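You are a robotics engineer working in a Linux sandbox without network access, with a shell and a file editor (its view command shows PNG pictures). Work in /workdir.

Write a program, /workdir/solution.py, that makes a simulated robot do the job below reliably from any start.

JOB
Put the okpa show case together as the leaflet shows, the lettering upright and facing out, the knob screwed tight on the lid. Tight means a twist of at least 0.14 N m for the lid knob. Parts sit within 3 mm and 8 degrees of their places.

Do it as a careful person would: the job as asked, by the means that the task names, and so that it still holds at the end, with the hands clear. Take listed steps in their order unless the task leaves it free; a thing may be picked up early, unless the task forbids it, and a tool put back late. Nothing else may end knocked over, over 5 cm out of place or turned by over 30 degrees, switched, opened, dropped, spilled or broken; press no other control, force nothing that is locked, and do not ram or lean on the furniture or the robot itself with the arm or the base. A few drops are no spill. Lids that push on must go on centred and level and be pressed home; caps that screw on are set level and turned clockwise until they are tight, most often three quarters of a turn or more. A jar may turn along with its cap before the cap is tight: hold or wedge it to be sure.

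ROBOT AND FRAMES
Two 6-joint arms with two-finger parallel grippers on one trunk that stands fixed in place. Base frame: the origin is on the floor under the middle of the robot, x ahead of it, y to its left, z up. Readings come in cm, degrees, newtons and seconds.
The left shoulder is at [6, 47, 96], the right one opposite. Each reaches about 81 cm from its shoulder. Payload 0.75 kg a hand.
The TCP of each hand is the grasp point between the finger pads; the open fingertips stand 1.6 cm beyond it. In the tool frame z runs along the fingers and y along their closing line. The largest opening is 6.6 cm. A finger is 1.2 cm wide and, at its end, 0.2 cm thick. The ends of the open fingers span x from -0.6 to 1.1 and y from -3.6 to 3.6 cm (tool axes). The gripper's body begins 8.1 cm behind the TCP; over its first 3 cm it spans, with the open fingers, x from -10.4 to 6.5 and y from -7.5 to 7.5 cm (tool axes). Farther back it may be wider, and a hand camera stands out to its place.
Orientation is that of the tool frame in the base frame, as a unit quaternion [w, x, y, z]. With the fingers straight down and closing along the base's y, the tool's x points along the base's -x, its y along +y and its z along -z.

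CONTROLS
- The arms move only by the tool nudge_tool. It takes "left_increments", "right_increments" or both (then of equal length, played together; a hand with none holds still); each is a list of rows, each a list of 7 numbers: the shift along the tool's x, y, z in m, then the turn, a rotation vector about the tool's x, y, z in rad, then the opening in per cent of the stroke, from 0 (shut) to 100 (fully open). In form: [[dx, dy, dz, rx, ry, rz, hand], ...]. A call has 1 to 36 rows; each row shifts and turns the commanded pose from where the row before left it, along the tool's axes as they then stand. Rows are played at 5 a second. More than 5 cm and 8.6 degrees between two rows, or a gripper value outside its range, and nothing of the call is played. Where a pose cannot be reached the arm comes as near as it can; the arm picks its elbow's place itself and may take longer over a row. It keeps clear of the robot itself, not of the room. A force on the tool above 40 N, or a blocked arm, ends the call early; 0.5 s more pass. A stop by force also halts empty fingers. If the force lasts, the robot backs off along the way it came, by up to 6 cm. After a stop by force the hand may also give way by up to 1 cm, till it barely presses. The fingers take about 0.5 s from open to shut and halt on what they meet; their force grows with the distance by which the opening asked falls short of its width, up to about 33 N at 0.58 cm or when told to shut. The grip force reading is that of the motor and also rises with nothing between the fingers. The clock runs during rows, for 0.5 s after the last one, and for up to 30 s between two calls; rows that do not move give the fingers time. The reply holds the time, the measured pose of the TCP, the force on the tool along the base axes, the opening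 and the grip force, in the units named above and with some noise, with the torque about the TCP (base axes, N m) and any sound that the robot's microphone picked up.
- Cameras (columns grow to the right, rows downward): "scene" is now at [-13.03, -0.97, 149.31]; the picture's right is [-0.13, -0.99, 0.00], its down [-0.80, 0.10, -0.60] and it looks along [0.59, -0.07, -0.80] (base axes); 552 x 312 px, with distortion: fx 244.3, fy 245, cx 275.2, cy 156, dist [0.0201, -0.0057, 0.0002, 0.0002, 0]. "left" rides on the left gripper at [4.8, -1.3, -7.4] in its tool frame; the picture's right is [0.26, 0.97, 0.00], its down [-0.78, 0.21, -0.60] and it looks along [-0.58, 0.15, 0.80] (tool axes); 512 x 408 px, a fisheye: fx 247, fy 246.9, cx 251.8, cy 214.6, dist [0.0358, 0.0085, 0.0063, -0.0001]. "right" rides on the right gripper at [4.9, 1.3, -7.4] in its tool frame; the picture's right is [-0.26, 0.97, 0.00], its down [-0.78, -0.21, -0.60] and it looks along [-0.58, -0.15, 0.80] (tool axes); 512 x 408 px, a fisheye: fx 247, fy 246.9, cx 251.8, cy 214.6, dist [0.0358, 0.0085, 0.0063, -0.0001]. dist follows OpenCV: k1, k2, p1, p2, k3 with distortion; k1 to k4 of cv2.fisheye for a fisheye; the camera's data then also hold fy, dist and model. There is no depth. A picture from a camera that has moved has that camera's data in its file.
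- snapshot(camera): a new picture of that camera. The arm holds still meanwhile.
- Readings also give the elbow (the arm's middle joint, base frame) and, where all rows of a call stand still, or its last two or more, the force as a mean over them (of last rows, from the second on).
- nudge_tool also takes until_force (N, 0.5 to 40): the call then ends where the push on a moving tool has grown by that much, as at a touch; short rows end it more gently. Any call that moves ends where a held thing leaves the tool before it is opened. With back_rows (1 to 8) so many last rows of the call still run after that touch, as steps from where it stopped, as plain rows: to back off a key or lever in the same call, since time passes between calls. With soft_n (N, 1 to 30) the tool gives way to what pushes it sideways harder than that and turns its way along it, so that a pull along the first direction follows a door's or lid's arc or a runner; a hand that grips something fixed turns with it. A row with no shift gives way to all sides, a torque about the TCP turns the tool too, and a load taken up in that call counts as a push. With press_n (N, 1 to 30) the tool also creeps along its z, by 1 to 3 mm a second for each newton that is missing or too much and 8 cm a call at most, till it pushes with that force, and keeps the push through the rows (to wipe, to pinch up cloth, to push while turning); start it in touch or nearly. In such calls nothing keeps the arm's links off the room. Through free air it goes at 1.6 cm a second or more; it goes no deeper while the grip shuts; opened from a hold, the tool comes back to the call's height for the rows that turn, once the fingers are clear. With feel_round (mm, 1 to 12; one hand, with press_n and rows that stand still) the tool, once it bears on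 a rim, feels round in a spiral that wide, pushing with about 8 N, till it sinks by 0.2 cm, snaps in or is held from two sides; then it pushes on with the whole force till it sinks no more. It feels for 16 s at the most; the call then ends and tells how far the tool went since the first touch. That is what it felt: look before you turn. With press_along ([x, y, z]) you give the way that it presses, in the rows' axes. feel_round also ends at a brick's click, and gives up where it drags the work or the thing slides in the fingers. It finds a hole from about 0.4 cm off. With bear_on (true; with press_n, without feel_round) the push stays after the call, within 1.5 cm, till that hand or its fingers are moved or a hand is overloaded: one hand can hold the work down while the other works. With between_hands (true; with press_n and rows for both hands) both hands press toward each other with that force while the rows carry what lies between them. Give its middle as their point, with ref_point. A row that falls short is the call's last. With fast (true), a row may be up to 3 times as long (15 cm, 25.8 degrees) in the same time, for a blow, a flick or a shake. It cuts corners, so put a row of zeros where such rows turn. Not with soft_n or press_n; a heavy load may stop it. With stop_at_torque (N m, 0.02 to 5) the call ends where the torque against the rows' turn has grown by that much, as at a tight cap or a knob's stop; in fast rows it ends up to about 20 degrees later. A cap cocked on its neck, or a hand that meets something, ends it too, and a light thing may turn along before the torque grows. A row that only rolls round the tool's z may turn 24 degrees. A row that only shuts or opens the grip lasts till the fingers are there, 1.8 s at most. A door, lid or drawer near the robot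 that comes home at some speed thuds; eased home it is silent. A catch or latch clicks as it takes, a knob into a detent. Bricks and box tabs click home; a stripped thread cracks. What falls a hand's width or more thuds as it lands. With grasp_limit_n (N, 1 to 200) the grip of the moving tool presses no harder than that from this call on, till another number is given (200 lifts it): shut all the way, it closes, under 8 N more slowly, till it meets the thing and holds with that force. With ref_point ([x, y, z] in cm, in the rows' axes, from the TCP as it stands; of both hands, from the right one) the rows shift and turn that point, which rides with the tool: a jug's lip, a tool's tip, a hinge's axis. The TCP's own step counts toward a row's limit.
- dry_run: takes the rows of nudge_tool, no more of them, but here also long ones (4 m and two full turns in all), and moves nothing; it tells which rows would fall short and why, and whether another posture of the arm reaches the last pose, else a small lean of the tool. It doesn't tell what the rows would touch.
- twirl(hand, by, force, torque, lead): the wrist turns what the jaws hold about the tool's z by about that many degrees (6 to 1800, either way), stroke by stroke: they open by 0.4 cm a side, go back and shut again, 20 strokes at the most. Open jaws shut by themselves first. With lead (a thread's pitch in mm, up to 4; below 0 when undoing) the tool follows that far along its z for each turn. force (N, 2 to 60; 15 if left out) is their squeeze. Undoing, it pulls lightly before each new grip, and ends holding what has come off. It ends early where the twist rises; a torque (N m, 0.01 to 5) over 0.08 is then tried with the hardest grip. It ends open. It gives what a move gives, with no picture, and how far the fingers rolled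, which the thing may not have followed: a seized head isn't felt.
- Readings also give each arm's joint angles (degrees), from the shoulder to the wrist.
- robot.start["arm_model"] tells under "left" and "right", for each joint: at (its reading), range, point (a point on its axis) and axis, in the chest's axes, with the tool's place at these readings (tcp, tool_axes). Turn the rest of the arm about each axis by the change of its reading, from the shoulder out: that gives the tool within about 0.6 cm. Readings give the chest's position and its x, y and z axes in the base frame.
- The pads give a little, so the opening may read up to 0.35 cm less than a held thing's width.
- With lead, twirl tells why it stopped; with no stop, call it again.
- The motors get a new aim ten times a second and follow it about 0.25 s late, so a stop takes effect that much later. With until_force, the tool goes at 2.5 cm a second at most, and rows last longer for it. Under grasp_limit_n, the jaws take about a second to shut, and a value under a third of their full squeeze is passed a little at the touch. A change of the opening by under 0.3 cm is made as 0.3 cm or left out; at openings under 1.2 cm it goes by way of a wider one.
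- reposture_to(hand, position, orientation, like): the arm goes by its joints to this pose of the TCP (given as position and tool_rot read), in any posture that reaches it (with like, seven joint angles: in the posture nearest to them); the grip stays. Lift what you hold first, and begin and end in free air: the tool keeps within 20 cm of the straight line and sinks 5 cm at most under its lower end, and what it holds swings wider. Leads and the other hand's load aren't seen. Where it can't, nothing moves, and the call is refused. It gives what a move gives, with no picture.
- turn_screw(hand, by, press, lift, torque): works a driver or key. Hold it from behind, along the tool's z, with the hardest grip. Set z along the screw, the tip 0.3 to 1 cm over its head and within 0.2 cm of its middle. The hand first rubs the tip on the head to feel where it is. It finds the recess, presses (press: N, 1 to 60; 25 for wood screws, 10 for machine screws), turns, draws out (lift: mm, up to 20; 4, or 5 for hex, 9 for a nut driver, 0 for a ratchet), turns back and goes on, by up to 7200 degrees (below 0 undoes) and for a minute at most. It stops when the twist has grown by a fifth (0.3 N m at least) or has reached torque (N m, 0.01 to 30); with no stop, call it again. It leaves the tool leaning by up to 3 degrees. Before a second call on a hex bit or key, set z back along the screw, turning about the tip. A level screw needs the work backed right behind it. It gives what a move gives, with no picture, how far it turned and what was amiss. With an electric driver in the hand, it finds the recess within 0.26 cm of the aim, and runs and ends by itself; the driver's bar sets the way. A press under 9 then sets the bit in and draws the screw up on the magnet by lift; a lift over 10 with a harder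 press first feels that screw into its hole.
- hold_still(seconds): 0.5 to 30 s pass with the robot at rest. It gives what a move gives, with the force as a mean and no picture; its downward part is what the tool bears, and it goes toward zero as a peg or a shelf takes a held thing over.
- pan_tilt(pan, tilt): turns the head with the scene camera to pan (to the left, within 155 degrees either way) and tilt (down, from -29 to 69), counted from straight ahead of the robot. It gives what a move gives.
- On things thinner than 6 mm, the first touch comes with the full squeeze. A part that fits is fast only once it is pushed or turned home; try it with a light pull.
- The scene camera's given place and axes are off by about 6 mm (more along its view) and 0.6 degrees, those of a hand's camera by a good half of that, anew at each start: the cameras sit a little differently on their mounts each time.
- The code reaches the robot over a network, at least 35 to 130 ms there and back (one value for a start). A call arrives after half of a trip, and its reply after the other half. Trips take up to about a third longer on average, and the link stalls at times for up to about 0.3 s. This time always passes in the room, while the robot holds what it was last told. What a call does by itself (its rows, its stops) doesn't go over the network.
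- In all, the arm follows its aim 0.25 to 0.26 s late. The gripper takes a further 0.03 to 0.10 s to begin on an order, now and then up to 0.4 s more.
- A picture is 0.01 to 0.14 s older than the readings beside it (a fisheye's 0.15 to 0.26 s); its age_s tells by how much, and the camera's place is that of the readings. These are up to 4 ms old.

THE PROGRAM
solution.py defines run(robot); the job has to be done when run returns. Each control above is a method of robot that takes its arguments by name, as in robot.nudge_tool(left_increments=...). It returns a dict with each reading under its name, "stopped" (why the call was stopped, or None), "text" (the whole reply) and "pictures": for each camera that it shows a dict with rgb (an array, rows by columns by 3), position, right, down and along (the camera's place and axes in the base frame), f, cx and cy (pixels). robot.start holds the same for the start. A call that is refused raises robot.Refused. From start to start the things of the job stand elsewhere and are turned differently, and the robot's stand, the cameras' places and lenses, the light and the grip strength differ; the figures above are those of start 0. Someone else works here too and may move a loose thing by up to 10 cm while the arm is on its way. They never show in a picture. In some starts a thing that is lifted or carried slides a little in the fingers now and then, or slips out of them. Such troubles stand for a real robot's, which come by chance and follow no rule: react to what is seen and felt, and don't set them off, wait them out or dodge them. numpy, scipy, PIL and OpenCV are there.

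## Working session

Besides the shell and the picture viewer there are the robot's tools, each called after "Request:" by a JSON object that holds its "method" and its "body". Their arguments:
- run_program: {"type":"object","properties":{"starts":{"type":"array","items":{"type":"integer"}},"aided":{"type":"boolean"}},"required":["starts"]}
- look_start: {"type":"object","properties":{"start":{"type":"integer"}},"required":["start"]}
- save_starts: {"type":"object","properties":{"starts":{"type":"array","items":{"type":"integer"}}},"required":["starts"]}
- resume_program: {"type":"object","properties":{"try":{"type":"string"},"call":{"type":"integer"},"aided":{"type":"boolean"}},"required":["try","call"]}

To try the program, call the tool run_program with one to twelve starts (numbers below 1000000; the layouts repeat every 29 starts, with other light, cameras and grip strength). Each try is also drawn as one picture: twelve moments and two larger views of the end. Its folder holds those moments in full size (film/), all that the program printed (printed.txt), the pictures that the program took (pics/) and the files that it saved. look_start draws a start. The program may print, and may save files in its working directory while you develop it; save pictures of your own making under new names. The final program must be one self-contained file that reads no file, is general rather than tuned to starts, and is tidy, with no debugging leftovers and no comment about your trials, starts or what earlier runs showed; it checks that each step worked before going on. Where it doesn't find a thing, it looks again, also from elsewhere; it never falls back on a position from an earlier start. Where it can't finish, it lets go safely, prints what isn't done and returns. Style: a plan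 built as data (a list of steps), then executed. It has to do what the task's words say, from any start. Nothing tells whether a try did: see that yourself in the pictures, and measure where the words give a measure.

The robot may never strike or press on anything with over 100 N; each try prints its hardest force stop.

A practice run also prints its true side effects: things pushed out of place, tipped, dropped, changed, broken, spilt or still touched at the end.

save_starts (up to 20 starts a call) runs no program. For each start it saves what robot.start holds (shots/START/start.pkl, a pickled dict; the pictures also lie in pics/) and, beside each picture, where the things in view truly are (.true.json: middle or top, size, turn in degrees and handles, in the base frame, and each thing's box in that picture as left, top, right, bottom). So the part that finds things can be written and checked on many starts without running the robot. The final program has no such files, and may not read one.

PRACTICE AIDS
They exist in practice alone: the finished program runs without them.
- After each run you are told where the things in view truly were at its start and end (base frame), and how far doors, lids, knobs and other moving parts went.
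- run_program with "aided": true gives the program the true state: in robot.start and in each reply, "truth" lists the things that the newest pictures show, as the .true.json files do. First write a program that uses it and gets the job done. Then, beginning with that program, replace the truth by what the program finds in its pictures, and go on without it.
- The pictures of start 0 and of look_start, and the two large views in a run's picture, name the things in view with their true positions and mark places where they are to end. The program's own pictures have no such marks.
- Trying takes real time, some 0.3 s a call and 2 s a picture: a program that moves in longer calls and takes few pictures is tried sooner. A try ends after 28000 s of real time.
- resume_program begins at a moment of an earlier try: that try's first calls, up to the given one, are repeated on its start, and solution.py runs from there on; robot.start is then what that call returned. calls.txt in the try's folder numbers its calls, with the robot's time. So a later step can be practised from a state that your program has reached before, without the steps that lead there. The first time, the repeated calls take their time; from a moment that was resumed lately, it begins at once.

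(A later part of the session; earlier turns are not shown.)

```bash
cd /workdir && cat src/c5*.py src/c6*.py
```

```text
# ------------------------------------------------------------------------------------------ motion

STROKE = 6.61


class Arm(Hand):
    """Commands one arm.  The rows are relative, so the arm keeps its own account of the commanded pose."""
    WEIGHTS = ((1, (3, 0, 18), 7.8), (2, (15, 0, 0), 5.9), (6, (0, 0, -14), 9.8))
    SOFTNESS = np.array([0, 0.165, 0.15, 1.0, 0.7, 0])
    FRICTION, LOAD_FRICTION = np.array([0.25, 0.22, 0.47, 0.12, 0.14, 0.3]), np.array([0, 0.07, 0, 0, 0, 0])

    def __init__(self, world, name, start):
        super().__init__(world, name, start)
        self.mounting = inv(self.read) @ Picture(start['pictures'][name]).given
        self.camera = Thing(world, name + ' camera', self, self.mounting, spread(0.25, 0.25, 0.35, 0.25, 0.25, 0.25))
        self.bias, self.grip, self.held = np.zeros(6), 100.0, None
        self.anchor()

    def gravity(self, posture):
        """Torque of the arm's weight on each joint, in N m."""
        frames, twists = links(posture, self.side), screws(posture, self.side)
        return sum(weight / 100 * (twists[2] + np.cross(twists[3:].T, apply(frames[link], point))[:, 2]) * (np.arange(6) <= link)
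                   for link, point, weight in self.WEIGHTS)

    def anchor(self):
        self.aim = forward(self.joints + self.bias + self.SOFTNESS * self.gravity(self.joints), self.side)

    def rows(self, aims):
        changes = [log(inv(before) @ aim) for before, aim in zip([self.aim] + aims, aims)]
        return [[*map(float, change[:3] / 100), *map(float, change[3:]), float(self.grip)] for change in changes]

    def aims(self, postures):
        """Commanded poses that make up for sag and friction along these postures."""
        out, last, drag = [], inverse(self.read, self.side), np.zeros(6)
        for posture in postures:
            torque = self.gravity(posture)
            friction = self.FRICTION + self.LOAD_FRICTION * np.abs(torque)
            drag, last = np.clip(drag + 8 * (posture - last), -friction, friction), posture
            out.append(forward(posture + self.bias + self.SOFTNESS * torque + drag, self.side))
        return out

    def learn(self, postures):
        """After a move through free air, takes a share of what each joint fell short by for a lasting bias."""
        self.bias += np.interp(np.ptp(postures, axis=0).max(), (0, 10), (0.3, 0.5)) * wrap(postures[-1] - inverse(self.read, self.side))

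    def line(self, goal, step=1.0, angle=3.0):
        """Postures on the straight way to a true tool pose."""
        return [self.posture(tool) for tool in between(self.pose, goal, step, angle)]


class Robot:
    """The two arms and three cameras, and the world as they know it."""

    def __init__(self, link):
        self.link, self.world = link, World()
        self.arms = [Arm(self.world, name, link.start) for name in ('left', 'right')]
        self.left, self.right = self.arms
        self.scene_camera = Thing(self.world, 'scene camera', None, np.eye(4), np.zeros((6, 6)))

    def take(self, reply):
        for arm in self.arms:
            arm.take(reply)
        return reply

    def play(self, aims):
        """Plays commanded poses, given by arm; returns why the motion ended early, if it did."""
        count = max(map(len, aims.values())) + 1
        aims = {arm: list(poses) + [poses[-1]] * (count - len(poses)) for arm, poses in aims.items()}
        for first in range(0, count, 36):
            batch = {arm: poses[first:first + 36] for arm, poses in aims.items()}
            reply = self.take(self.link.nudge_tool(**{arm.name + '_increments': arm.rows(poses) for arm, poses in batch.items()}))
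            for arm, poses in batch.items():
                arm.aim = poses[-1]
            reason = reply['stopped'] or ('out of reach' if 'out of reach' in reply['text'] else None)
            if reason:
                for arm in aims:
                    arm.anchor()
                return reason
        return None

    def follow(self, paths):
        """Moves arms through free air along postures."""
        reason = self.play({arm: arm.aims(postures) for arm, postures in paths.items()})
        if reason:
            raise Trouble(f'the arm stopped on its way: {reason}')
        for arm, postures in paths.items():
            arm.learn(postures)

    def glide(self, arm, goal, step=1.0):
        self.follow({arm: arm.line(goal, step, 3 * step)})

    def press(self, arm, goal, step=0.4):
        """A straight move that may meet something."""
        self.play({arm: arm.aims(arm.line(goal, step, 2))})

    def set_grip(self, arm, width):
        arm.grip = float(np.clip(100 * width / STROKE, 0, 100))
        self.play({arm: [arm.aim]})

    def snapshot(self, arm=None):
        """A new picture of an arm's camera, or of the scene camera, and that camera."""
        name = 'scene' if arm is None else arm.name
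        return Picture(self.link.snapshot(camera=name)['pictures'][name]), self.scene_camera if arm is None else arm.camera

    def turn_head(self, pan, tilt):
        self.take(self.link.pan_tilt(pan=pan, tilt=tilt))
        self.take(self.link.hold_still(seconds=1))
        self.world.put(self.scene_camera, None, self.snapshot()[0].given, spread(0.6, 0.6, 0.9, 0.6, 0.6, 0.6))


def paced(waypoints, side, step=3.5, angle=7.0):
    """Postures along straight joint moves, one a row, with a gentle start and end."""
    fine = np.vstack([np.linspace(a, b, 60) for a, b in zip(waypoints, waypoints[1:])])
    tools = forward(fine, side)
    moves = np.linalg.norm(np.diff(tools[:, :3, 3], axis=0), axis=1)
    turns = np.degrees((Rotation.from_matrix(tools[:-1, :3, :3]).inv() * Rotation.from_matrix(tools[1:, :3, :3])).magnitude())
    time = np.r_[0, np.cumsum(np.max([moves / step, turns / angle, np.abs(np.diff(fine, axis=0)).max(1) / 9], 0) + 1e-9)]
    count = int(time[-1]) + 3
    speed = np.minimum(1, np.minimum(np.arange(1, count + 1), np.arange(count, 0, -1)) / 3)
    return [np.array([np.interp(t, time, joint) for joint in fine.T]) for t in np.cumsum(speed) / speed.sum() * time[-1]]


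# ---------------------------------------------------------------------------------------- planning

PLATFORM = block(25, 70, 0, 84, x=-5.5)
TABLE = block(60, 150, -5, 0, x=75)
UPPER_ARM_BOX, FOREARM_BOX = block(5.5, 4.5, -12, 33, x=2.5), block(18, 3.5, -3.5, 3.5, x=15)
BODY_POINTS = np.vstack([box_points(*box, 2.6) for box in GRIPPER_BOXES])
FOREARM_POINTS = np.linspace((0, 0, 0), (FOREARM, 0, 0), 8)


def hand_points(opening):
    """Points on the gripper, in the tool frame, and the room that each of them needs."""
    sections = np.array([finger_corners(opening, side) for side in (1, -1)]).reshape(2, 3, 4, 3)
    rings = np.concatenate([np.linspace(sections[:, 0], sections[:, 1], 7), sections[None, :, 2]])
    fingers = np.concatenate([rings, (rings[:, :, :2] + rings[:, :, 2:]) / 2], 2).reshape(-1, 3)
    return np.vstack([fingers, BODY_POINTS]), np.r_[np.interp(fingers[:, 2], (-4.5, 1.5), (0.5, 0.1)), np.full(len(BODY_POINTS), 0.9)]


def gripper_boxes(tool, opening):
    return [(tool, box) for box in GRIPPER_BOXES + [block(2.7, opening / 2 + 3, -8.1, -3), block(1.5, opening / 2 + 1.5, -3, 1.6)]]


def arm_boxes(arm, joints=None):
    frames = links((arm.joints if joints is None else joints) + arm.offsets, arm.side)
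    return [(frames[1], UPPER_ARM_BOX), (frames[2], FOREARM_BOX)] + gripper_boxes(frames[-1], arm.opening)


def boxes_of(thing, at=None):
    return [(thing.pose if at is None else at, box) for box in thing.shape.boxes]


class Space:
    """Boxes, each with its pose, to keep clear of."""

    def __init__(self, boxes):
        self.backs = np.array([inv(at @ shift(*(low + high) / 2)) for at, (low, high) in boxes]).reshape(-1, 4, 4)
        self.halves = np.array([(high - low) / 2 for _, (low, high) in boxes]).reshape(-1, 3)

    def distance(self, points, limit=5.0):
        """For each row of points, the distance of each point from the nearest box."""
        out = np.full(points.shape[:-1], limit)
        middle = points.mean(1)
        radius = np.linalg.norm(points - middle[:, None], axis=2).max(1)
        near = np.linalg.norm(np.maximum(np.abs(apply(self.backs, middle)) - self.halves[:, None], 0), axis=2) < radius + limit
        for back, half, rows in itertools.compress(zip(self.backs, self.halves, near), near.any(1)):
            x, y, z = np.moveaxis(np.abs(apply(back, points[rows])) - half, -1, 0)
            outside = np.sqrt(np.maximum(x, 0) ** 2 + np.maximum(y, 0) ** 2 + np.maximum(z, 0) ** 2)
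            out[rows] = np.minimum(out[rows], outside + np.minimum(np.maximum(np.maximum(x, y), z), 0))
        return out

    def drop(self, points):
        """How far these points can be lowered before they meet something."""
        depths = np.arange(0, 40, 0.25)
        return depths[np.argmax(self.distance(points - depths[:, None, None] * Z).min(1) < 0.15)]

    def hand_room(self, tools, opening):
        points, need = hand_points(opening)
        return (self.distance(apply(np.reshape(tools, (-1, 4, 4)), points)) - need).min(1)

    def room(self, arm, postures, opening, load=None):
        """Spare room round the arm, and round the points of its load, in each posture."""
        frames = links(np.array(postures) + arm.offsets, arm.side)
        room = np.minimum(self.hand_room(frames[-1], opening), self.distance(apply(frames[2], FOREARM_POINTS), 14.0).min(1) - 5.5)
        return room if load is None else np.minimum(room, self.distance(apply(frames[-1], load)).min(1))


def strain(arm, postures):
    """A cost for each posture that is zero in comfort and infinite out of range."""
    q = np.atleast_2d(postures)
    elbow = np.minimum(q[:, 2], q[:, 2] + arm.offsets[2])
    margin = np.min([(elbow - 25) / 26, (150 - q[:, 2]) / 15, (q[:, 1] + 80) / 15, (66 - q[:, 1]) / 10, (q[:, 4] - 12) / 15,
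                     (120 - q[:, 4]) / 15, (120 - np.abs(q[:, 3])) / 30, (168 - np.abs(q[:, 5])) / 15, (100 - np.abs(q[:, 0])) / 15], 0)
    return np.where(margin > 0, 1.5 * (1 - np.minimum(margin, 1)) ** 2 + (np.maximum(42 - elbow, 0) / 7) ** 2, np.inf)


def raised(arm, tool, most):
    """The tool pose lifted by as much of this height as the arm reaches."""
    lifted = (shift(z=height) @ tool for height in np.linspace(most, 0, 8))
    return next((at for at in lifted if stretch(at, arm.side) < REACH + 1.3 and strain(arm, arm.posture(at))[0] < 5), tool)


def vias(arm, tool):
    """Postures near a tool pose: higher, nearer to the shoulder or the robot, and aside in the plane of the pads."""
    ways = [unit(way * [1, 1, 0]) for way in (shoulder(arm.side) - tool[:3, 3], -X, np.cross(tool[:3, 1], Z), np.cross(Z, tool[:3, 1]))]
    moves = [up * Z for up in (5, 10, 17)] + [up * Z + far * way for up in (0, 4, 10, 17) for far in (6, 13, 20) for way in ways]
    return [arm.posture(shift(*move) @ tool) for move in moves if stretch(shift(*move) @ tool, arm.side) < REACH + 0.7]


def route(arm, goal, space, opening, load, margin):
    """Waypoints (postures) from where the arm is to a true tool pose, clear of everything by up to this margin, or None."""
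    ends = [inverse(arm.read, arm.side), arm.posture(goal)]
    end_places = forward(np.array(ends), arm.side)[:, :3, 3]
    end_rooms = space.room(arm, ends, opening, load)

    def clear(postures):
        away = np.linalg.norm(forward(postures, arm.side)[:, None, :3, 3] - end_places, axis=2)
        need = np.minimum(margin, (np.minimum(0.8 * end_rooms, end_rooms - 0.15) + 0.06 * margin * away).min(1))
        return space.room(arm, postures, opening, load) >= need

    def passable(a, b):
        postures = np.linspace(a, b, int(np.abs(b - a).max() / 2.0) + 3)
        return clear(postures[1::5]).all() and clear(postures).all()

    if passable(*ends):
        return ends
    random = np.random.default_rng(1)
    loose = [ends[0] + (ends[1] - ends[0]) * random.uniform(0, 1, 6) + random.normal([0, -12, 5, 0, 0, 0], [14, 14, 16, 15, 18, 15])
             for _ in range(60)]
    nodes = np.array(vias(arm, arm.pose) + vias(arm, goal) + loose)
    nodes = np.vstack([ends, nodes[np.isfinite(strain(arm, nodes)) & clear(nodes)]])
    length = np.linalg.norm((nodes[:, None] - nodes) * [1, 1, 0.7, 0.3, 0.4, 0.2], axis=2) + 6
    length[0, 1], checked = np.inf, set()
    for _ in range(1500):
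        previous = dijkstra(length, indices=0, return_predecessors=True)[1]
        if previous[1] < 0:
            break
        path = [1]
        while path[0] != 0:
            path.insert(0, previous[path[0]])
        legs = list(zip(path, path[1:]))
        for leg in legs[-1:] + legs[:-1]:
            if leg not in checked and not passable(*nodes[list(leg)]):
                length[leg] = np.inf
                break
            checked.add(leg)
        else:
            return list(nodes[path])
    return None


@dataclass
class Kind:
    """How parts of one kind are held: grasps (tool pose in the part's frame, cost), and sizes."""
    shape: Shape
    grasps: list
    width: float
    opening: float
    stand_depth: float
    seat_depth: float
    give: float
    feet: list
    sights: list
    face: tuple = (0, 0, 0)
    drops: tuple = (0.0,)
    leans: tuple = (0.0,)
    shares: dict = field(default_factory=dict)


def make_kind(shape, grasps, width, opening, *more):
    space = Space([(np.eye(4), box) for box in shape.boxes])
    rooms = space.hand_room([grasp for grasp, _ in grasps], width + 1.3)
    return Kind(shape, [grasp for grasp, room in zip(grasps, rooms) if room > 0], width, opening, *more)


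def slants(azimuths, tilts):
    """Tool orientations and their costs; the camera sees the work best from the low side."""
    return [(pointing(azimuth, tilt, roll), (tilt / 40) ** 2 + 0.3 * bool(roll))
            for azimuth in azimuths for tilt in tilts for roll in (0, 180) if tilt or not roll]


def stacked(outline, *heights):
    return [(x, y, z) for x, y in outline for z in heights]


def post_kind():
    """The shallow, slanted grasps are for a post that lies on its side."""
    ways = slants((0, 90, 180, 270), range(0, 71, 10))
    ways += [(slant @ shift(z=-1), cost + 1) for slant, cost in slants((0, 90, 180, 270), range(50, 91, 10))]
    grasps = [(shift(z=height) @ slant, cost + extra) for height, extra in ((12.3, 0.1), (10.5, 0), (7.5, 0.2)) for slant, cost in ways]
    return make_kind(post_shape(), grasps, 2 * POST_HALF, 3.8, RACK_TOP - BOARD_TOP, SOCKET_DEPTH, 0.5, oblong(0.8, 0.8),
                     stacked(oblong(1.3, 1.3), SOCKET_DEPTH + 0.1, 4.5, 10))


def pane_kind(half_length):
    grasps = [(shift(x, 0, PANE_HEIGHT - depth) @ slant, cost + extra + (x / 5) ** 2) for depth, extra in ((3.0, 0), (2.2, 0.3), (1.3, 0.8))
              for x in (0, 1.5, -1.5, 3, -3, 4.5, -4.5) for slant, cost in slants((0, 180), range(0, 61, 10))]
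    return make_kind(pane_shape(half_length), grasps, 2 * PANE_HALF, 1.9, COMB_TOP - BOARD_TOP, POST_LENGTH - SOCKET_DEPTH, 0.5,
                     oblong(half_length, 0), stacked(oblong(half_length, 0)[:2], 15, 18, 22) + [(0, 0, 12.6), (0, 0, 6)],
                     Y, (0.0, 1.0, 2.0, 3.0), (0.0, 3.0))


def down_to(height, slant, aside=0.0):
    """A grasp on an upright axis with the fingertips just across it and their lowest point at this height."""
    sine = np.linalg.norm(slant[:2, 2])
    tool = slant @ shift(-max(aside, 0.6 * sine), 0, sine - 1.56)
    return shift(z=height - apply(tool, finger_corners(0, 1)[:4])[:, 2].min()) @ tool


def frame_kind():
    bars = [(shift(x, side * SOCKET_AT[1]), (0, 180), (x / 6) ** 2) for side in (1, -1) for x in (0, 3, -3, 6, -6)]
    bars += [(shift(side * SOCKET_AT[0], y), (90, 270), 0.8 + (y / 5) ** 2) for side in (1, -1) for y in (0, 3, -3)]
    grasps = [(at @ down_to(0.3, slant, 0.3), 2 * cost + extra) for at, azimuths, extra in bars
              for slant, cost in slants(azimuths, range(0, 41, 10))]
    return make_kind(frame_shape(), grasps, CASE_HALF[0] - FRAME_INNER[0], 5.2, 0.5, FRAME_SOCKET, 2.0, oblong(*SOCKET_AT),
                     stacked(oblong(CASE_HALF[0] + 0.3, CASE_HALF[1] + 0.3), 0, 3))


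def lid_kind():
    grasps = [(down_to(LID_PLATE[1] + 0.25, slant, 0.25), cost) for slant, cost in slants(range(0, 360, 15), range(0, 51, 10))]
    return make_kind(lid_shape(), grasps, 2 * BOSS_RADIUS, 4.8, 0.5, LID_PLATE[0], 3.0, oblong(*LID_PLUG),
                     stacked(oblong(*SOCKET_AT), 0.9, 3), Z)


def knob_kind():
    grasps = [(down_to(0.45, slant), cost) for slant, cost in slants(range(0, 360, 18), range(0, 51, 10))]
    return make_kind(knob_shape(), grasps, 2 * KNOB_RADIUS, 5.4, 0.5, STUD_TOP - THREAD_START, 10.0, [(0, 0)],
                     stacked(oblong(1.5, 1.5), -1.6, 0.6, 2.5))


@dataclass
class Hold:
    """A way for one arm to have a part in hand where it rests: let go this far above, and leave by this move."""
    arm: Arm
    grasp: np.ndarray
    cost: float
    exit: np.ndarray
    drop: float = 0.0
    lean: float = 0.0

    def tool(self, rest):
        return rest @ turn('x', self.lean) @ self.grasp


PARTING = shift(z=-7.5)
EXITS = [PARTING] + [shift(side * x, 0, z) for x, z in ((3.5, -4), (0, -4.5), (4.5, -6), (4, -1), (6, -3.5)) for side in ((1, -1) if x else (1,))]


def hold(arm, kind, grasp, rest, rise, space, drops, lean):
    """The hold with this grasp on a part that rests at this pose and has to rise so far, or None."""
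    rest = rest @ turn('x', lean)
    if stretch(shift(z=rise) @ rest @ grasp, arm.side) > REACH + 1.3:
        return None
    itself = Space([(rest, box) for box in kind.shape.boxes])
    for drop in drops:
        tool = shift(z=drop) @ rest @ grasp
        postures = [arm.posture(shift(z=height) @ rest @ grasp) for height in np.linspace(drop, rise, 4)]
        cost = strain(arm, postures).max()
        if not np.isfinite(cost) or np.ptp(postures, axis=0).max() > 60:
            return None
        room, best, least = space.room(arm, postures, kind.opening).min(), None, np.inf
        for way in EXITS if room > 0 else ():
            out = [arm.posture(tool @ shift(*share * way[:3, 3])) for share in (1, 0.35)]
            effort = max(cost, strain(arm, out).max())
            if (effort < least - 0.3 and np.abs(out[0] - postures[0]).max() < 45 and space.room(arm, out, kind.opening).min() > 0
                    and itself.hand_room([tool @ way], kind.width)[0] > 1.2):
                best, least = way, effort
                if least < cost + 0.5:
                    break
        if best is not None:
            return Hold(arm, grasp, least + 0.35 * drop + 0.6 * max(0.0, 1 - room) + lean / 3, best, drop, lean)
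    return None


def sharing(kind, grasp):
    """Which of a kind's grasps leave room for a hand with this one, also as either of them backs off."""
    if grasp.tobytes() not in kind.shares:
        grasps, free = np.array([other for other, _ in kind.grasps]), np.ones(len(kind.grasps), bool)
        for own, others in ((grasp, grasps), (grasp, grasps @ PARTING), (grasp @ PARTING, grasps)):
            free[free] = Space(gripper_boxes(own, kind.opening)).hand_room(others[free], kind.opening) > 0.8
        kind.shares[grasp.tobytes()] = free
    return kind.shares[grasp.tobytes()]


def meeting(kind, giver, taker, space):
    """A pose in the air at which one arm can hand a part to the other, or None."""
    options = []
    for x, y, yaw in itertools.product((30, 37, 44), (-9, 0, 9), range(0, 360, 20)):
        at = flat(x, y, 93.5, yaw)
        if max(stretch(at @ h.grasp, h.arm.side) for h in (giver, taker)) < REACH - 1:
            postures = [[h.arm.posture(at @ h.grasp @ way) for way in (np.eye(4), PARTING)] for h in (giver, taker)]
            cost = sum(strain(h.arm, q).max() + abs(q[0][3]) / 200 for h, q in zip((giver, taker), postures))
            if np.isfinite(cost):
                options.append((cost, at, postures))
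    for cost, at, (giving, taking) in sorted(options, key=lambda option: option[0])[:5]:
        if min(space.room(giver.arm, giving, kind.opening).min(), space.room(taker.arm, taking, kind.opening).min(),
               Space(arm_boxes(giver.arm, giving[0])[:2]).room(taker.arm, taking, kind.opening).min()) > 2:
            return at
    return None


POST_SEATS = [flat(*SOCKET_AT * corner, PLINTH_TOP - SOCKET_DEPTH, 180 + 90 * i) for i, corner in enumerate(CORNERS)]
SHORT_SEATS = [flat(side * SOCKET_AT[0], 0, PLINTH_TOP, side * 90) for side in (1, -1)]
LONG_SEATS = [flat(0, side * SOCKET_AT[1], PLINTH_TOP, 90 + side * 90) for side in (1, -1)]
FRAME_SEAT = shift(z=PLINTH_TOP - SOCKET_DEPTH + POST_LENGTH - FRAME_SOCKET)
LID_SEAT = shift(z=FRAME_HEIGHT - LID_PLATE[0])
KNOB_SEAT = shift(z=THREAD_START)
POST_FLIP = shift(z=POST_LENGTH) @ turn('z', 90) @ turn('x', 180)
HOVER, RELAY_COST = 1.5, 2.5


def upright(grasps):
    return [(grasp, cost) for grasp, cost in grasps if grasp[2, 2] < -0.999]


def reach_cost(side, grasps, places):
    """For each place (an array of poses) a rough cost of having a part in hand there, from the wrist's reach alone."""
    wrists = apply(places, [grasp[:3, 3] - WRIST_TO_TCP * grasp[:3, 2] for grasp, _ in grasps])
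    beyond = np.maximum(np.linalg.norm(wrists - shoulder(side), axis=2) - 55, 0)
    return (np.array([cost for _, cost in grasps]) + (beyond / 3) ** 2 + 4 * np.maximum(beyond - 3, 0) ** 2).min(1)


def work_place(plinth, boards, front, jobs):
    """Where on the table the plinth is best reached for all jobs; a job is a list of ways (side, grasps, raised seat, cost)."""
    here = plinth.pose
    places = np.array([flat(x, y, here[2, 3], heading(here) + yaw) for x in front + np.arange(9.6, 22, 0.5)
                       for y in np.arange(-26, 26, 1.0) for yaw in range(-28, 29, 4)])
    corners = apply(places, np.c_[oblong(*CASE_HALF), np.zeros(4)])
    spare = corners[..., 0].min(1) - front
    for board, side in zip(boards, (1, -1)):
        spare = np.minimum(spare, (-side * apply(inv(board.pose), corners)[..., 1]).min(1) - BOARD_HALF[1] - 0.9)
    usable = spare >= min(0, spare.max())
    places = places[usable]
    cost = 0.01 * np.linalg.norm(places[:, :3, 3] - here[:3, 3], axis=1)
    for ways in jobs:
        cost += np.min([reach_cost(side, grasps, places @ seat) + extra for side, grasps, seat, extra in ways if grasps], 0)
    return places[cost.argmin()]
```

```bash
cd /workdir && cat src/c7*.py; sed -n 1,200p src/c8*.py
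```

```text
# ------------------------------------------------------------------------------------------ finding

TABLE_AREA = np.arange(24, 82, 1.5), np.arange(-63, 64, 1.5)


def grid(*axes):
    return np.stack(np.meshgrid(*axes, indexing='ij'), -1).reshape(-1, len(axes))


def filled(half_x, half_y, z, count=5):
    return grid(np.linspace(-half_x, half_x, count), np.linspace(-half_y, half_y, count), [z])


def ring(half_x, half_y, z, count=6):
    corners = np.c_[oblong(half_x, half_y), np.full(4, z)]
    return np.linspace(corners, np.roll(corners, 1, 0), count, endpoint=False).reshape(-1, 3)


@dataclass
class Pattern:
    """How a thing looks from afar: patches (points, tint, weight), the headings to try, the score that it needs, and its sole."""
    patches: list
    headings: range
    enough: float
    sole: np.ndarray


def rim_pattern(height, white):
    rim = [(ring(*SOCKET_AT + step, height), 'blue', 0.5) for step in (-0.7, 0.7)]
    return Pattern(rim + [(ring(15.2, 11.7, height / 2), 'blue', -0.6), (ring(7.5, 4, height), 'blue', -0.6), (filled(8, 4.5, height), 'white', white)],
                   range(0, 180, 6), 0.55 + 0.75 * max(white, 0), ring(*SOCKET_AT, 0))


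def leaflet_pattern():
    """Only its lower half stands out against the table."""
    def lower(points):
        return apply(turn('y', LEAFLET_LEAN) @ shift(z=LEAFLET[1] / 2) @ turn('y', -90), points[points[:, 0] < 0])

    return Pattern([(lower(ring(14.4, 19.9, 0, 14)), 'white', 0.7), (lower(filled(11, 17, 0, 8)), 'white', 0.3),
                    (lower(ring(16.8, 22.3, 0, 14)), 'white', -0.8)], range(-30, 31, 5), 0.4, np.zeros((1, 3)))


PLINTH_PATTERN, FRAME_PATTERN, LEAFLET_PATTERN = rim_pattern(PLINTH_TOP, 0.6), rim_pattern(FRAME_HEIGHT, -0.3), leaflet_pattern()
BOARD_PATTERN = Pattern([(ring(15, 13, BOARD_TOP, 10), 'wood', 0.5), (ring(15, 13, BOARD_TOP, 10), 'any', 0.3), (filled(12, 10, BOARD_TOP), 'any', 0.3),
                         (ring(17.5, 15.5, 0.5, 10), 'wood', -0.7)], range(-30, 31, 5), 0.4, np.zeros((1, 3)))
LETTERING = grid([PANE_STANDS[0][0, 3]], np.linspace(-8, 8, 17), [8.4, 9.9]), 'red', 0.5
PANE_BOARD_PATTERN = replace(BOARD_PATTERN, patches=BOARD_PATTERN.patches + [LETTERING])
LID_PATTERN = Pattern([(ring(10.2, 6.7, LID_PLATE[1]), 'white', 0.6), (ring(6, 4, LID_PLATE[1]), 'white', 0.4),
                       (ring(12.5, 9, 1), 'white', -0.6)], range(0, 180, 6), 0.4, filled(9.4, 5.9, 0, 9))
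KNOB_PATTERN = Pattern([(ring(0.7, 0.7, 1.5, 2), 'red', 1), (ring(2.8, 2.8, 1.2, 3), 'red', -1.5)], range(1), 0.5, ring(0.5, 0.5, 0, 1))
POST_PATTERN = Pattern([(grid(np.linspace(-7, 7, 15), [-0.6, 0, 0.6], [1.5]), 'changed', 1), (ring(10, 3, 1, 10), 'changed', -0.6)],
                       range(0, 180, 5), 0.25, grid(np.linspace(-7.5, 7.5, 31), [-0.4, 0.4], [0]))
POST_LYING = shift(-POST_LENGTH / 2, 0, POST_HALF) @ turn('y', 90)


class Heights:
    """A map of how high the given boxes stand above the table."""
    CELL, CORNER = 0.25, np.array([0.0, -100.0])

    def __init__(self, boxes):
        self.map = np.zeros((480, 800), np.float32)
        tops = [apply(at, grid(*zip(low, high))) for at, (low, high) in boxes]
        for corners in sorted(tops, key=lambda corners: corners[:, 2].max()):
            cells = np.rint((corners[:, :2] - self.CORNER) / self.CELL).astype(np.int32)
            cv2.fillConvexPoly(self.map, cv2.convexHull(cells[:, ::-1].copy()), float(corners[:, 2].max()))

    def under(self, points):
        cells = np.clip(np.rint((points[..., :2] - self.CORNER) / self.CELL).astype(int), 0, np.array(self.map.shape) - 1)
        return self.map[cells[..., 0], cells[..., 1]]

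    def rest(self, place, sole):
        """The pose in which a thing with this sole comes to rest when it is let down at this level place."""
        slopes = [(-0.5, 0.5) if extent > 4 else (0, 0) for extent in np.ptp(sole[:, :2], axis=0)]
        points, levers = apply(place, sole), np.c_[np.ones(len(sole)), sole[:, :2]]
        rise, slope_x, slope_y = linprog([1, 0, 0], -levers, points[:, 2] - self.under(points), bounds=[(None, None), *slopes]).x
        return place @ exp(np.r_[0, 0, rise, np.arctan(slope_y), -np.arctan(slope_x), 0])


class Survey:
    """A picture as maps of how blue, wooden, red and white it is beside the table; the camera's pose is in the table's frame."""

    def __init__(self, picture, camera, front=None):
        self.picture, self.eye, self.back = picture, camera[:3, 3], inv(camera)
        pixels = self.pixels(grid(*TABLE_AREA, [0]))
        self.table = np.median(picture.colours(pixels[None, picture.contains(pixels)])[0], 0)
        red, green, blue = np.moveaxis((picture.rgb + 3) / (self.table + 3), -1, 0)
        total = red + green + blue
        coolness, redness = (blue - red) / total, ramp((red - green) / total, 0.15, 0.25)
        self.maps = {'blue': ramp(coolness, 0.08, 0.16), 'red': redness,
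                     'wood': ramp(-coolness, 0.07, 0.13) * ramp(coolness, -0.33, -0.27) * (1 - redness),
                     'white': ramp(np.log(total / 3), 0.05, 0.22) * ramp(np.abs(coolness), 0.13, 0.07)}
        self.maps['any'] = np.max([*self.maps.values(), ramp((2 * green - red - blue) / total, 0.03, 0.06)], 0)
        self.front = self.front_edge() if front is None else front

    def compare(self, earlier):
        """Adds a map of what has changed since an earlier picture from the same place, leaving out soft shadows."""
        change = np.log((self.picture.rgb + 15) / (earlier.rgb + 15))
        change = cv2.GaussianBlur(change, (0, 0), 0.7) - cv2.medianBlur(np.uint8(np.clip(128 + 200 * change, 0, 255)), 21) / 200 + 0.64
        self.maps['changed'] = ramp(np.linalg.norm(change, axis=2), 0.06, 0.2)

    def front_edge(self):
        """Going away from the robot, the x at which the dark before the table gives way to its top."""
        xs, ys = np.arange(20, 40, 0.2), np.arange(-24, 25, 2)
        light = self.picture.colours(self.pixels(grid(xs, ys, [0])).reshape(len(xs), len(ys), 2)).sum(2)
        return xs[np.argmax(np.percentile(light, 60, axis=1) > 0.72 * self.table.sum())] + 0.3

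    def along_sight(self, place, height):
        """The place at another height that looks the same from the camera."""
        sight = place[:3, 3] - self.eye
        return shift(*sight * (height - place[2, 3]) / sight[2]) @ place

    def pixels(self, points):
        return self.picture.project(apply(self.back, points))

    def mask(self, boxes):
        """1 in the picture, but 0 over these boxes."""
        out = np.ones(self.picture.rgb.shape[:2], np.float32)
        for at, (low, high) in boxes:
            outline = self.pixels(apply(at, box_points(low - 0.5, high + 0.5, 6)))
            cv2.fillConvexPoly(out, cv2.convexHull(np.rint(outline).astype(np.int32)), 0)
        return out

    def search(self, pattern, xs, ys, heights, ignore=()):
        """The best place for a pattern over this area, and its score; what lies over the ignored boxes does not count."""
        mask = self.mask(ignore)
        maps = {tint: (self.maps[tint] * mask).astype(np.float32) for _, tint, _ in pattern.patches}

        def rate(options):
            places = turn('z', options[:, 2])
            places[:, :2, 3] = options[:, :2]
            places[:, 2, 3] = np.percentile(heights.under(apply(places, pattern.sole)), 65, axis=1)
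            scores = 0
            for points, tint, weight in pattern.patches:
                points = apply(places, points)
                columns, rows = np.moveaxis(self.pixels(points).astype(np.float32), -1, 0)
                scores += weight * (cv2.remap(maps[tint], columns, rows, cv2.INTER_LINEAR) * (points[..., 0] > self.front)).mean(1)
            return options[scores.argmax()], places[scores.argmax()], scores.max()

        best = max((rate(grid(xs, ys, [yaw])) for yaw in pattern.headings), key=lambda result: result[2])
        for step in (0.5, 0.2):
            steps = step * np.arange(-3, 4)
            best = rate(best[0] + grid(steps, steps, 3 * steps * (len(pattern.headings) > 1)))
        return best[1:]
# ------------------------------------------------------------------------------------- the workshop

RESTING, IN_STAND, FALLEN = spread(0.7, 0.7, 0.02, 0.05, 0.05, 3), spread(0.1, 0.1, 0.1, 1, 1, 2), spread(0.5, 0.5, 0.8, 3, 3, 2)


class Part(Thing):
    """A part of the case.  Until it has a seat, it keeps where it was taken from and how far it has to rise to come free."""

    def __init__(self, world, name, parent, local, covariance, kind):
        super().__init__(world, name, parent, local, covariance, kind.shape)
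        self.kind, self.seat, self.origin, self.rise = kind, None, (parent, local), kind.stand_depth
        self.alternatives, self.fallen, self.gripped, self.tried = [], False, None, Counter()

    @property
    def held(self):
        return isinstance(self.parent, Arm)

    @property
    def stray(self):
        return seen_from(inv(self.local), spread(0.3, 0.01, 0.4, self.kind.give, 3, 0.3)) if self.held else Thing.stray

    @property
    def screens(self):
        """In their rack the panes mirror each other too much to be seen through."""
        return self.shape.screens or self.shape.boxes * (self.parent is self.origin[0])

    def guesses(self, share):
        """A held part may have slid down or turned between the pads, and a fallen post may lie on any side."""
        out = [self.local @ change for change in self.alternatives + [turn('z', angle) for angle in (90, 180, 270) if self.fallen]]
        if self.held and share < CONVINCING:
            down, body = unit(-self.parent.pose[2, :3] * [1, 0, 1]), Space(boxes_of(self, np.eye(4)))
            starts = [shift(*slide * down) @ self.gripped for slide in np.arange(0, 5, 1.2)]
            starts += [self.local] * int(min(apart(start, self.local)[1] for start in starts) > 6)
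            out += [turn('y', angle) @ start for start in starts for angle in (0, 9, -9, 18, -18)
                    if body.distance(apply(inv(start), PAD[None])).min() < 0.1]
        return out


@dataclass
class Transfer:
    """How a part gets into a seat of this depth: directly, or by way of a pose at which it changes hands."""
    part: Part
    base: Thing
    seat: np.ndarray
    depth: float
    pick: Hold
    place: Hold
    cost: float
    relay: np.ndarray | None = None

    def tool(self, height):
        """The tool pose that puts the part, as it sits in the hand, this high over its seat."""
        return shift(z=height) @ self.base.pose @ self.seat @ inv(self.part.local)

    def errors(self):
        """Where each foot of the part is, counted from its place in the seat."""
        feet = np.c_[self.part.kind.feet, np.zeros(len(self.part.kind.feet))]
        return apply(inv(self.base.pose @ self.seat) @ self.part.pose, feet) - feet

    def beside(self, aside=(0, 0)):
        return np.abs(self.errors()[:, :2] - aside).max()

    def height(self):
        return self.errors()[:, 2].max()

    def clearance(self):
        return self.errors()[:, 2].min()

    def astray(self):
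        return max(self.beside(), self.height())


class Workshop(Robot):
    """The robot with what it knows of the table, and its ways of moving about there."""

    def __init__(self, link):
        super().__init__(link)
        world = self.world
        self.table = Thing(world, 'table', None, shift(z=74), spread(0.001, 0.001, 0.4, 0.05, 0.05, 0.001), Shape([], [TABLE], []))
        self.plinth = Thing(world, 'plinth', self.table, np.eye(4), RESTING, plinth_shape())
        self.leaflet = Thing(world, 'leaflet', self.table, np.eye(4), RESTING, leaflet_shape())
        self.boards = [Thing(world, name, self.table, np.eye(4), RESTING, shape)
                       for name, shape in (('post board', post_board_shape()), ('pane board', pane_board_shape()))]
        post, short, long = post_kind(), pane_kind(SHORT_PANE), pane_kind(LONG_PANE)
        self.posts = [Part(world, 'post', self.boards[0], stand, spread(0.05, 0.05, 0.02, 0.3, 0.3, 1), post) for stand in POST_STANDS]
        self.lettered, *self.short_panes, self.plain = self.panes = [
            Part(world, name, self.boards[1], stand, spread(0.15, 0.05, 0.02, 0.5, 0.05, 0.3), kind) for name, kind, stand
            in zip(('lettered pane', 'short pane', 'short pane', 'plain pane'), (long, short, short, long), PANE_STANDS)]
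        self.frame, self.lid, self.knob = [Part(world, name, self.table, np.eye(4), RESTING, kind) for name, kind
                                           in (('top frame', frame_kind()), ('lid', lid_kind()), ('knob', knob_kind()))]
        self.parts = self.posts + self.panes + [self.frame, self.lid, self.knob]

    def other(self, arm):
        return self.left if arm is self.right else self.right

    def space(self, without=(), arm=None):
        """Everything that stands about, the strips beside the boards, and the given arm with what it holds."""
        things = [self.table, self.plinth, self.leaflet, *self.boards, *[part for part in self.parts if not part.held]]
        boxes = [box for thing in things if thing.present and thing not in without for box in boxes_of(thing)]
        boxes += [(board.pose, block(22, 22, 0, height, 21, (gap + 22) * side))
                  for board, side in zip(self.boards, (1, -1)) if board.present for gap, height in ((17, 5), (22, 13))]
        if arm is not None:
            boxes += arm_boxes(arm) + (boxes_of(arm.held) if arm.held and arm.held not in without else [])
        return Space(boxes + [(np.eye(4), PLATFORM)])

    def home(self, arm):
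        return shift(30, 40 * arm.side, 106) @ pointing(-25 * arm.side, 10)

    def load(self, arm):
        """Points on the held part in the tool's frame, and below them the room that it needs if it slides."""
        if arm.held is None:
            return None
        points = apply(arm.held.local, arm.held.shape.points(2.0))
        return np.vstack([points, points - 1.5 * arm.pose[2, :3]])

    def drive(self, arm, goal, margins=(2.5, 1.0)):
        opening, space = arm.opening if arm.held else max(arm.opening, arm.grip * STROKE / 100), self.space(arm=self.other(arm))
        waypoints = next(filter(None, (route(arm, goal, space, opening, self.load(arm), margin) for margin in margins)), None)
        if waypoints is None:
            raise NoWay(f'no clear way for the {arm.name} arm')
        self.follow({arm: [q for leg in zip(waypoints, waypoints[1:]) for q in paced(leg, arm.side, 2.5 if arm.held else 3.5)]})

    def park(self, arm):
        if apart(arm.pose, self.home(arm))[0] > 3:
            self.drive(arm, self.home(arm))

    def travel(self, arm, goal):
        """Goes to a true tool pose by a clear way; the other arm steps aside if it has to."""
        other = self.other(arm)
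        if other.held is None and Space(arm_boxes(other)).room(arm, [arm.posture(goal)], STROKE, self.load(arm))[0] < 3:
            self.park(other)
        try:
            self.drive(arm, goal, (2.5,))
        except NoWay:
            if other.held is None:
                self.park(other)
            self.drive(arm, goal)

    def holds(self, kind, grasps, rest, rise, space, drops=(0.0,), leans=(0.0,)):
        """All holds with these grasps on a part at a resting pose, by arm and number of the grasp."""
        found = {}
        for arm, (i, (grasp, _)), lean in itertools.product(self.arms, enumerate(grasps), leans):
            if not (lean and (arm, i) in found and found[arm, i].cost < 1.5):
                way = hold(arm, kind, grasp, rest, rise, space, drops, lean)
                if way is not None and ((arm, i) not in found or way.cost < found[arm, i].cost):
                    found[arm, i] = way
        return found

    def transfer(self, part, base, seats, depth):
        """The best way to bring a part, from where it rests or from the hand, to one of these seats on the base."""
        kind, space, grasps = part.kind, self.space([part]), part.kind.grasps
        if part.held:
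            grasps = grasps + [(inv(part.local), 0.0)]
            picks = {(part.parent, len(grasps) - 1): Hold(part.parent, inv(part.local), 0.0, PARTING)}
        else:
            picks = self.holds(kind, grasps, part.pose, part.rise + 1, space, leans=kind.leans)
        costs = [cost + part.tried[grasp.tobytes()] for grasp, cost in grasps]
        places = [(seat, key, place) for seat in seats
                  for key, place in self.holds(kind, grasps, base.pose @ seat, depth + HOVER, space, kind.drops).items()]
        best = min((Transfer(part, base, seat, depth, picks[key], place, costs[key[1]] + picks[key].cost + place.cost)
                    for seat, key, place in places if key in picks), key=lambda option: option.cost, default=None)
        relays = [(RELAY_COST + 0.6 * costs[i] + pick.cost + costs[k] + place.cost, k, seat, pick, place)
                  for (arm, i), pick in picks.items() for seat, (taker, k), place in places if arm is not taker and k < len(kind.grasps)]
        tries = 0
        for cost, k, seat, pick, place in sorted(relays, key=lambda relay: relay[0]):
            if tries > 60 or (best is not None and best.cost < cost):
                break
            if sharing(kind, pick.grasp)[k]:
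                tries, at = tries + 1, meeting(kind, pick, place, space)
                if at is not None:
                    return Transfer(part, base, seat, depth, pick, place, cost, at)
        return best

    def goal_for_plinth(self, front):
        """Each part goes in best by the arm that fetches it; the panes' rack leaves only some of their grasps free."""
        def job(part, seat, side, relay, direct=None, turns=(0,)):
            seat, steep = shift(z=part.kind.seat_depth + HOVER) @ seat, [way for way in part.kind.grasps if way[0][2, 2] < -0.6]
            return [(side, steep if direct is None else direct, seat @ turn('z', angle), 0) for angle in turns] + [(-side, steep, seat, relay)]

        def free(pane):
            picks = self.holds(pane.kind, pane.kind.grasps, pane.pose, pane.rise + 1, self.space([pane]))
            return [pane.kind.grasps[i] for arm, i in picks if arm is self.right]

        lid_seat, knob, short = FRAME_SEAT @ LID_SEAT, self.knob, self.short_panes[0]
        jobs = [job(post, seat, 1, RELAY_COST) for post, seat in zip(self.posts, POST_SEATS)]
        jobs += [job(short, seat, -1, 2 * RELAY_COST, free(short), (0, 180)) for seat in SHORT_SEATS]
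        jobs += [job(self.plain, seat, -1, RELAY_COST) for seat in LONG_SEATS]
        jobs += [job(self.frame, FRAME_SEAT, 1, np.inf), job(self.lid, lid_seat, -1, np.inf),
                 job(knob, lid_seat @ KNOB_SEAT, 1, np.inf)]
        from_above = upright(knob.kind.grasps)[:1]
        jobs += 3 * [[(side, from_above, shift(z=2) @ lid_seat @ KNOB_SEAT, extra) for side, extra in ((1, 0), (-1, 0.7))]]
        return work_place(self.plinth, self.boards, front, jobs)


# ------------------------------------------------------------------------------------------ looking

class Observer(Workshop):
    """Finds the things and keeps track of them."""

    def __init__(self, link):
```

```bash
cd /workdir && sed -n 200,400p src/c8*.py
```

```text
    def __init__(self, link):
        super().__init__(link)
        self.patterns = {self.boards[0]: BOARD_PATTERN, self.boards[1]: PANE_BOARD_PATTERN, self.plinth: PLINTH_PATTERN,
                         self.frame: FRAME_PATTERN, self.leaflet: LEAFLET_PATTERN, self.lid: LID_PATTERN, self.knob: KNOB_PATTERN}
        self.lookalikes = {self.frame: [self.plinth], self.leaflet: [self.plinth], self.lid: [self.plinth, self.leaflet],
                           self.knob: [self.leaflet, self.lettered]}
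        self.wanted, self.earlier, self.front = set(self.patterns), None, None
        for thing in self.wanted:
            thing.lost = True

    def regard(self, arm, *focus):
        """One picture, matched first to the large things and then to those in focus; returns what was seen."""
        picture, camera = self.snapshot(arm)
        large = [thing for thing in (self.plinth, *self.boards, self.frame, self.lid) if thing.present and thing not in focus]
        large.sort(key=lambda thing: -self.world.in_view(picture, camera, thing))
        return [thing for thing in large + list(focus) if self.world.observe(picture, camera, thing)]

    def watch(self, arm, points, face, anew, busy=()):
        """Brings an arm's camera to where it sees these points, across a face if there is one, clear of the other arm's coming tool poses."""
        worker, points, here = self.other(arm), np.array(points), arm.camera.pose[:3, 3]
        boxes = [box for tool in busy for box in arm_boxes(worker, worker.posture(tool))]
        spaces, target = (self.space(arm=worker), Space(boxes)), points.mean(0)
        solids = [planes for member in self.world.members if member is not arm for planes in member.solids()]
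        fingers = [ConvexHull(finger_corners(STROKE, side)).equations for side in (1, -1)]
        toward = heading(pose(np.c_[target - shoulder(arm.side), Y, Z]))
        options = []
        for tool in [arm.pose] + [shift(*target) @ pointing(toward + swing, tilt) @ shift(2, 0, -distance)
                                  for swing in range(-80, 81, 20) for tilt in (15, 30, 45, 60, 72) for distance in (13, 18, 24, 31)]:
            cost = strain(arm, arm.posture(tool))[0] if stretch(tool, arm.side) < REACH else np.inf
            if np.isfinite(cost):
                eye, local = (tool @ arm.camera.local)[:3, 3], apply(inv(tool), points)
                ahead = unit(apply(inv(arm.camera.local), local))[:, 2] > np.cos(np.radians(44))
                seen = ahead & ~hidden(points, eye, solids) & ~hidden(local, arm.camera.local[:3, 3], fingers)
                aslant = 3 * max(0.0, 0.8 - abs(unit(eye - target) @ face))
                moving = 2 * (np.linalg.norm(eye - here) < 9) if anew else 0.15 * bool(options)
                options.append((aslant + 0.3 * cost + np.linalg.norm(eye - target) / 20 + 3 * (1 - seen.mean()) + moving, tool))
        arm.grip = 100.0
        for _, tool in sorted(options, key=lambda option: option[0]):
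            if min(space.room(arm, [arm.posture(tool)], STROKE)[0] for space in spaces) > 3:
                if apart(tool, arm.pose)[0] > 0.5 or arm.opening < STROKE - 0.5:
                    self.travel(arm, tool)
                return

    def behold(self, arm, part, anew=False):
        """Takes a free arm's camera to a part and looks at it."""
        points = apply(part.pose, 1.02 * part.shape.points(8) + 0.1 * Z)
        self.watch(arm, points, part.pose[:3, :3] @ part.kind.face, anew)
        return part in self.regard(arm, part)

    def nearest_arm(self, thing):
        return self.left if thing.pose[1, 3] > 0 else self.right

    def examine(self, part):
        """Looks closely, from two sides, at a part that was only seen from afar."""
        arm = self.nearest_arm(part)
        seen = [self.behold(arm, part, anew) for anew in (False, True)]
        part.alternatives = []
        if not any(seen):
            self.miss(part)

    def miss(self, thing):
        """The thing, or the board that it stands on, has to be searched for."""
        thing = thing.parent if thing.parent in self.boards else thing
        self.wanted.add(thing)
        self.world.loosen(thing, spread(0.7, 0.7, 0, 0, 0, 3))
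        raise Trouble(f'the {thing.name} is not where it was')

    def on_table(self, boxes):
        return [(inv(self.table.pose) @ at, box) for at, box in boxes]

    def supports(self, thing):
        """What the thing may lie on: large things on the boards only, small ones on anything low."""
        if thing is self.knob or thing in self.posts:
            low = [other for other in (*self.boards, self.plinth, self.frame, self.lid) if other.present and other.parent is self.table]
            return Heights(self.on_table([box for other in low for box in boxes_of(other)]))
        boards = [board for board in self.boards if board.present and thing in self.parts]
        return Heights(self.on_table([boxes_of(board)[0] for board in boards]))

    def locate(self, thing, survey, camera):
        """Searches a picture for a thing by its pattern."""
        pattern, heights, (xs, ys) = self.patterns[thing], self.supports(thing), TABLE_AREA
        if thing in self.boards:
            ys = ys[ys > 0] if thing is self.boards[0] else ys[ys < 0]
        ignore = [box for other in self.lookalikes.get(thing, []) if other.present for box in boxes_of(other)]
        place, score = survey.search(pattern, xs, ys, heights, self.on_table(ignore))
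        print('  locate', thing.name, P6(place), '%.2f' % score)  # DEV
        if score < pattern.enough:
            return
        if abs(wrap(heading(place) - heading(thing.pose))) > 90:
            place = place @ turn('z', 180)
        local = heights.rest(place, pattern.sole)
        askew = spread(0, 0, 0.2, 1, 1, 0) * (local[2, 2] < 0.9999)
        self.world.put(thing, self.table, local, RESTING + askew + spread(5, 5, 0, 0, 0, 0))
        self.world.fuse(thing, camera, inv(camera.pose) @ thing.pose, np.diag([1.5, 1.5, 0, 0, 0, 0]))
        self.wanted.discard(thing)
        if thing is self.knob:
            thing.alternatives = [inv(local) @ survey.along_sight(place, height) for height in (0, BOARD_TOP, RACK_TOP)]

    def trace(self, post, survey):
        """A post that lies somewhere shows as a change in the picture."""
        survey.compare(self.earlier)
        heights, stand = self.supports(post), post.origin[0].pose @ post.origin[1]
        ignore = boxes_of(post, stand) + arm_boxes(self.left) + arm_boxes(self.right)
        place, score = survey.search(POST_PATTERN, *TABLE_AREA, heights, self.on_table(ignore))
        print('  trace', P6(place), '%.2f' % score)  # DEV
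        post.fallen = score >= POST_PATTERN.enough
        if not post.fallen:
            return
        places = [heights.rest(survey.along_sight(place, height), POST_PATTERN.sole) @ POST_LYING for height in (place[2, 3], 0, 0.9, 1.8, 2.7)]
        self.world.put(post, self.table, places[0], FALLEN)
        post.alternatives = [inv(places[0]) @ local @ turn('z', angle) for local in places[1:] for angle in (0, 90, 180, 270)]

    def search(self, arm):
        picture, camera = self.snapshot(arm)
        survey = Survey(picture, inv(self.table.pose) @ camera.pose, self.front)
        self.front = survey.front
        for thing in [thing for thing in self.patterns if thing in self.wanted]:
            self.locate(thing, survey, camera)
        return survey

    def survey(self):
        """With the arms out of the way, searches for what is wanted; a dropped post or pane may be back in its stand."""
        for arm in self.arms:
            self.park(arm)
        survey, dropped = self.search(None), self.wanted.intersection(self.posts + self.panes)
        for part in dropped:
            self.world.put(part, *part.origin, IN_STAND)
            if part in self.posts:
                self.trace(part, survey)
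        if not dropped and not any(post.fallen for post in self.posts):
            self.earlier = survey.picture
        self.wanted -= dropped
        self.regard(None)

    def lookouts(self):
        return [(arm, shift(x, y * arm.side, 100) @ pointing(-35 * arm.side, tilt))
                for x, y, tilt in ((38, 22, 15), (48, 38, 10), (52, 12, 20)) for arm in self.arms]

    def require(self, *things):
        """Makes sure that these things are found, with the hands' cameras if the scene camera does not show them."""
        for arm, tool in self.lookouts():
            if not all(thing.present for thing in things) and arm.held is None:
                self.travel(arm, tool)
                self.regard(arm)
                self.search(arm)
        for thing in things:
            if not thing.present:
                raise Trouble(f'the {thing.name} is nowhere to be seen')

    def scout(self):
        """Finds the things, and learns from them how far the hands truly are from their readings."""
        for arm in self.arms:
            above = shift(z=max(0.0, 106 - arm.pose[2, 3])) @ arm.pose
            self.follow({arm: paced([arm.joints, arm.posture(above), arm.posture(self.home(arm))], arm.side)})
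        self.turn_head(0, 50)
        self.front = None
        self.survey()
        for arm, tool in self.lookouts()[:2]:
            self.regard(arm)
            self.travel(arm, tool)
            if len(self.regard(arm)) < 2:
                self.wanted.update(self.patterns)
                arm.forget()
                raise Trouble(f'the {arm.name} hand does not see the table as expected')
        self.require(self.plinth, self.leaflet, *self.boards)
        self.front = Survey(self.earlier, inv(self.table.pose) @ self.scene_camera.pose).front
```

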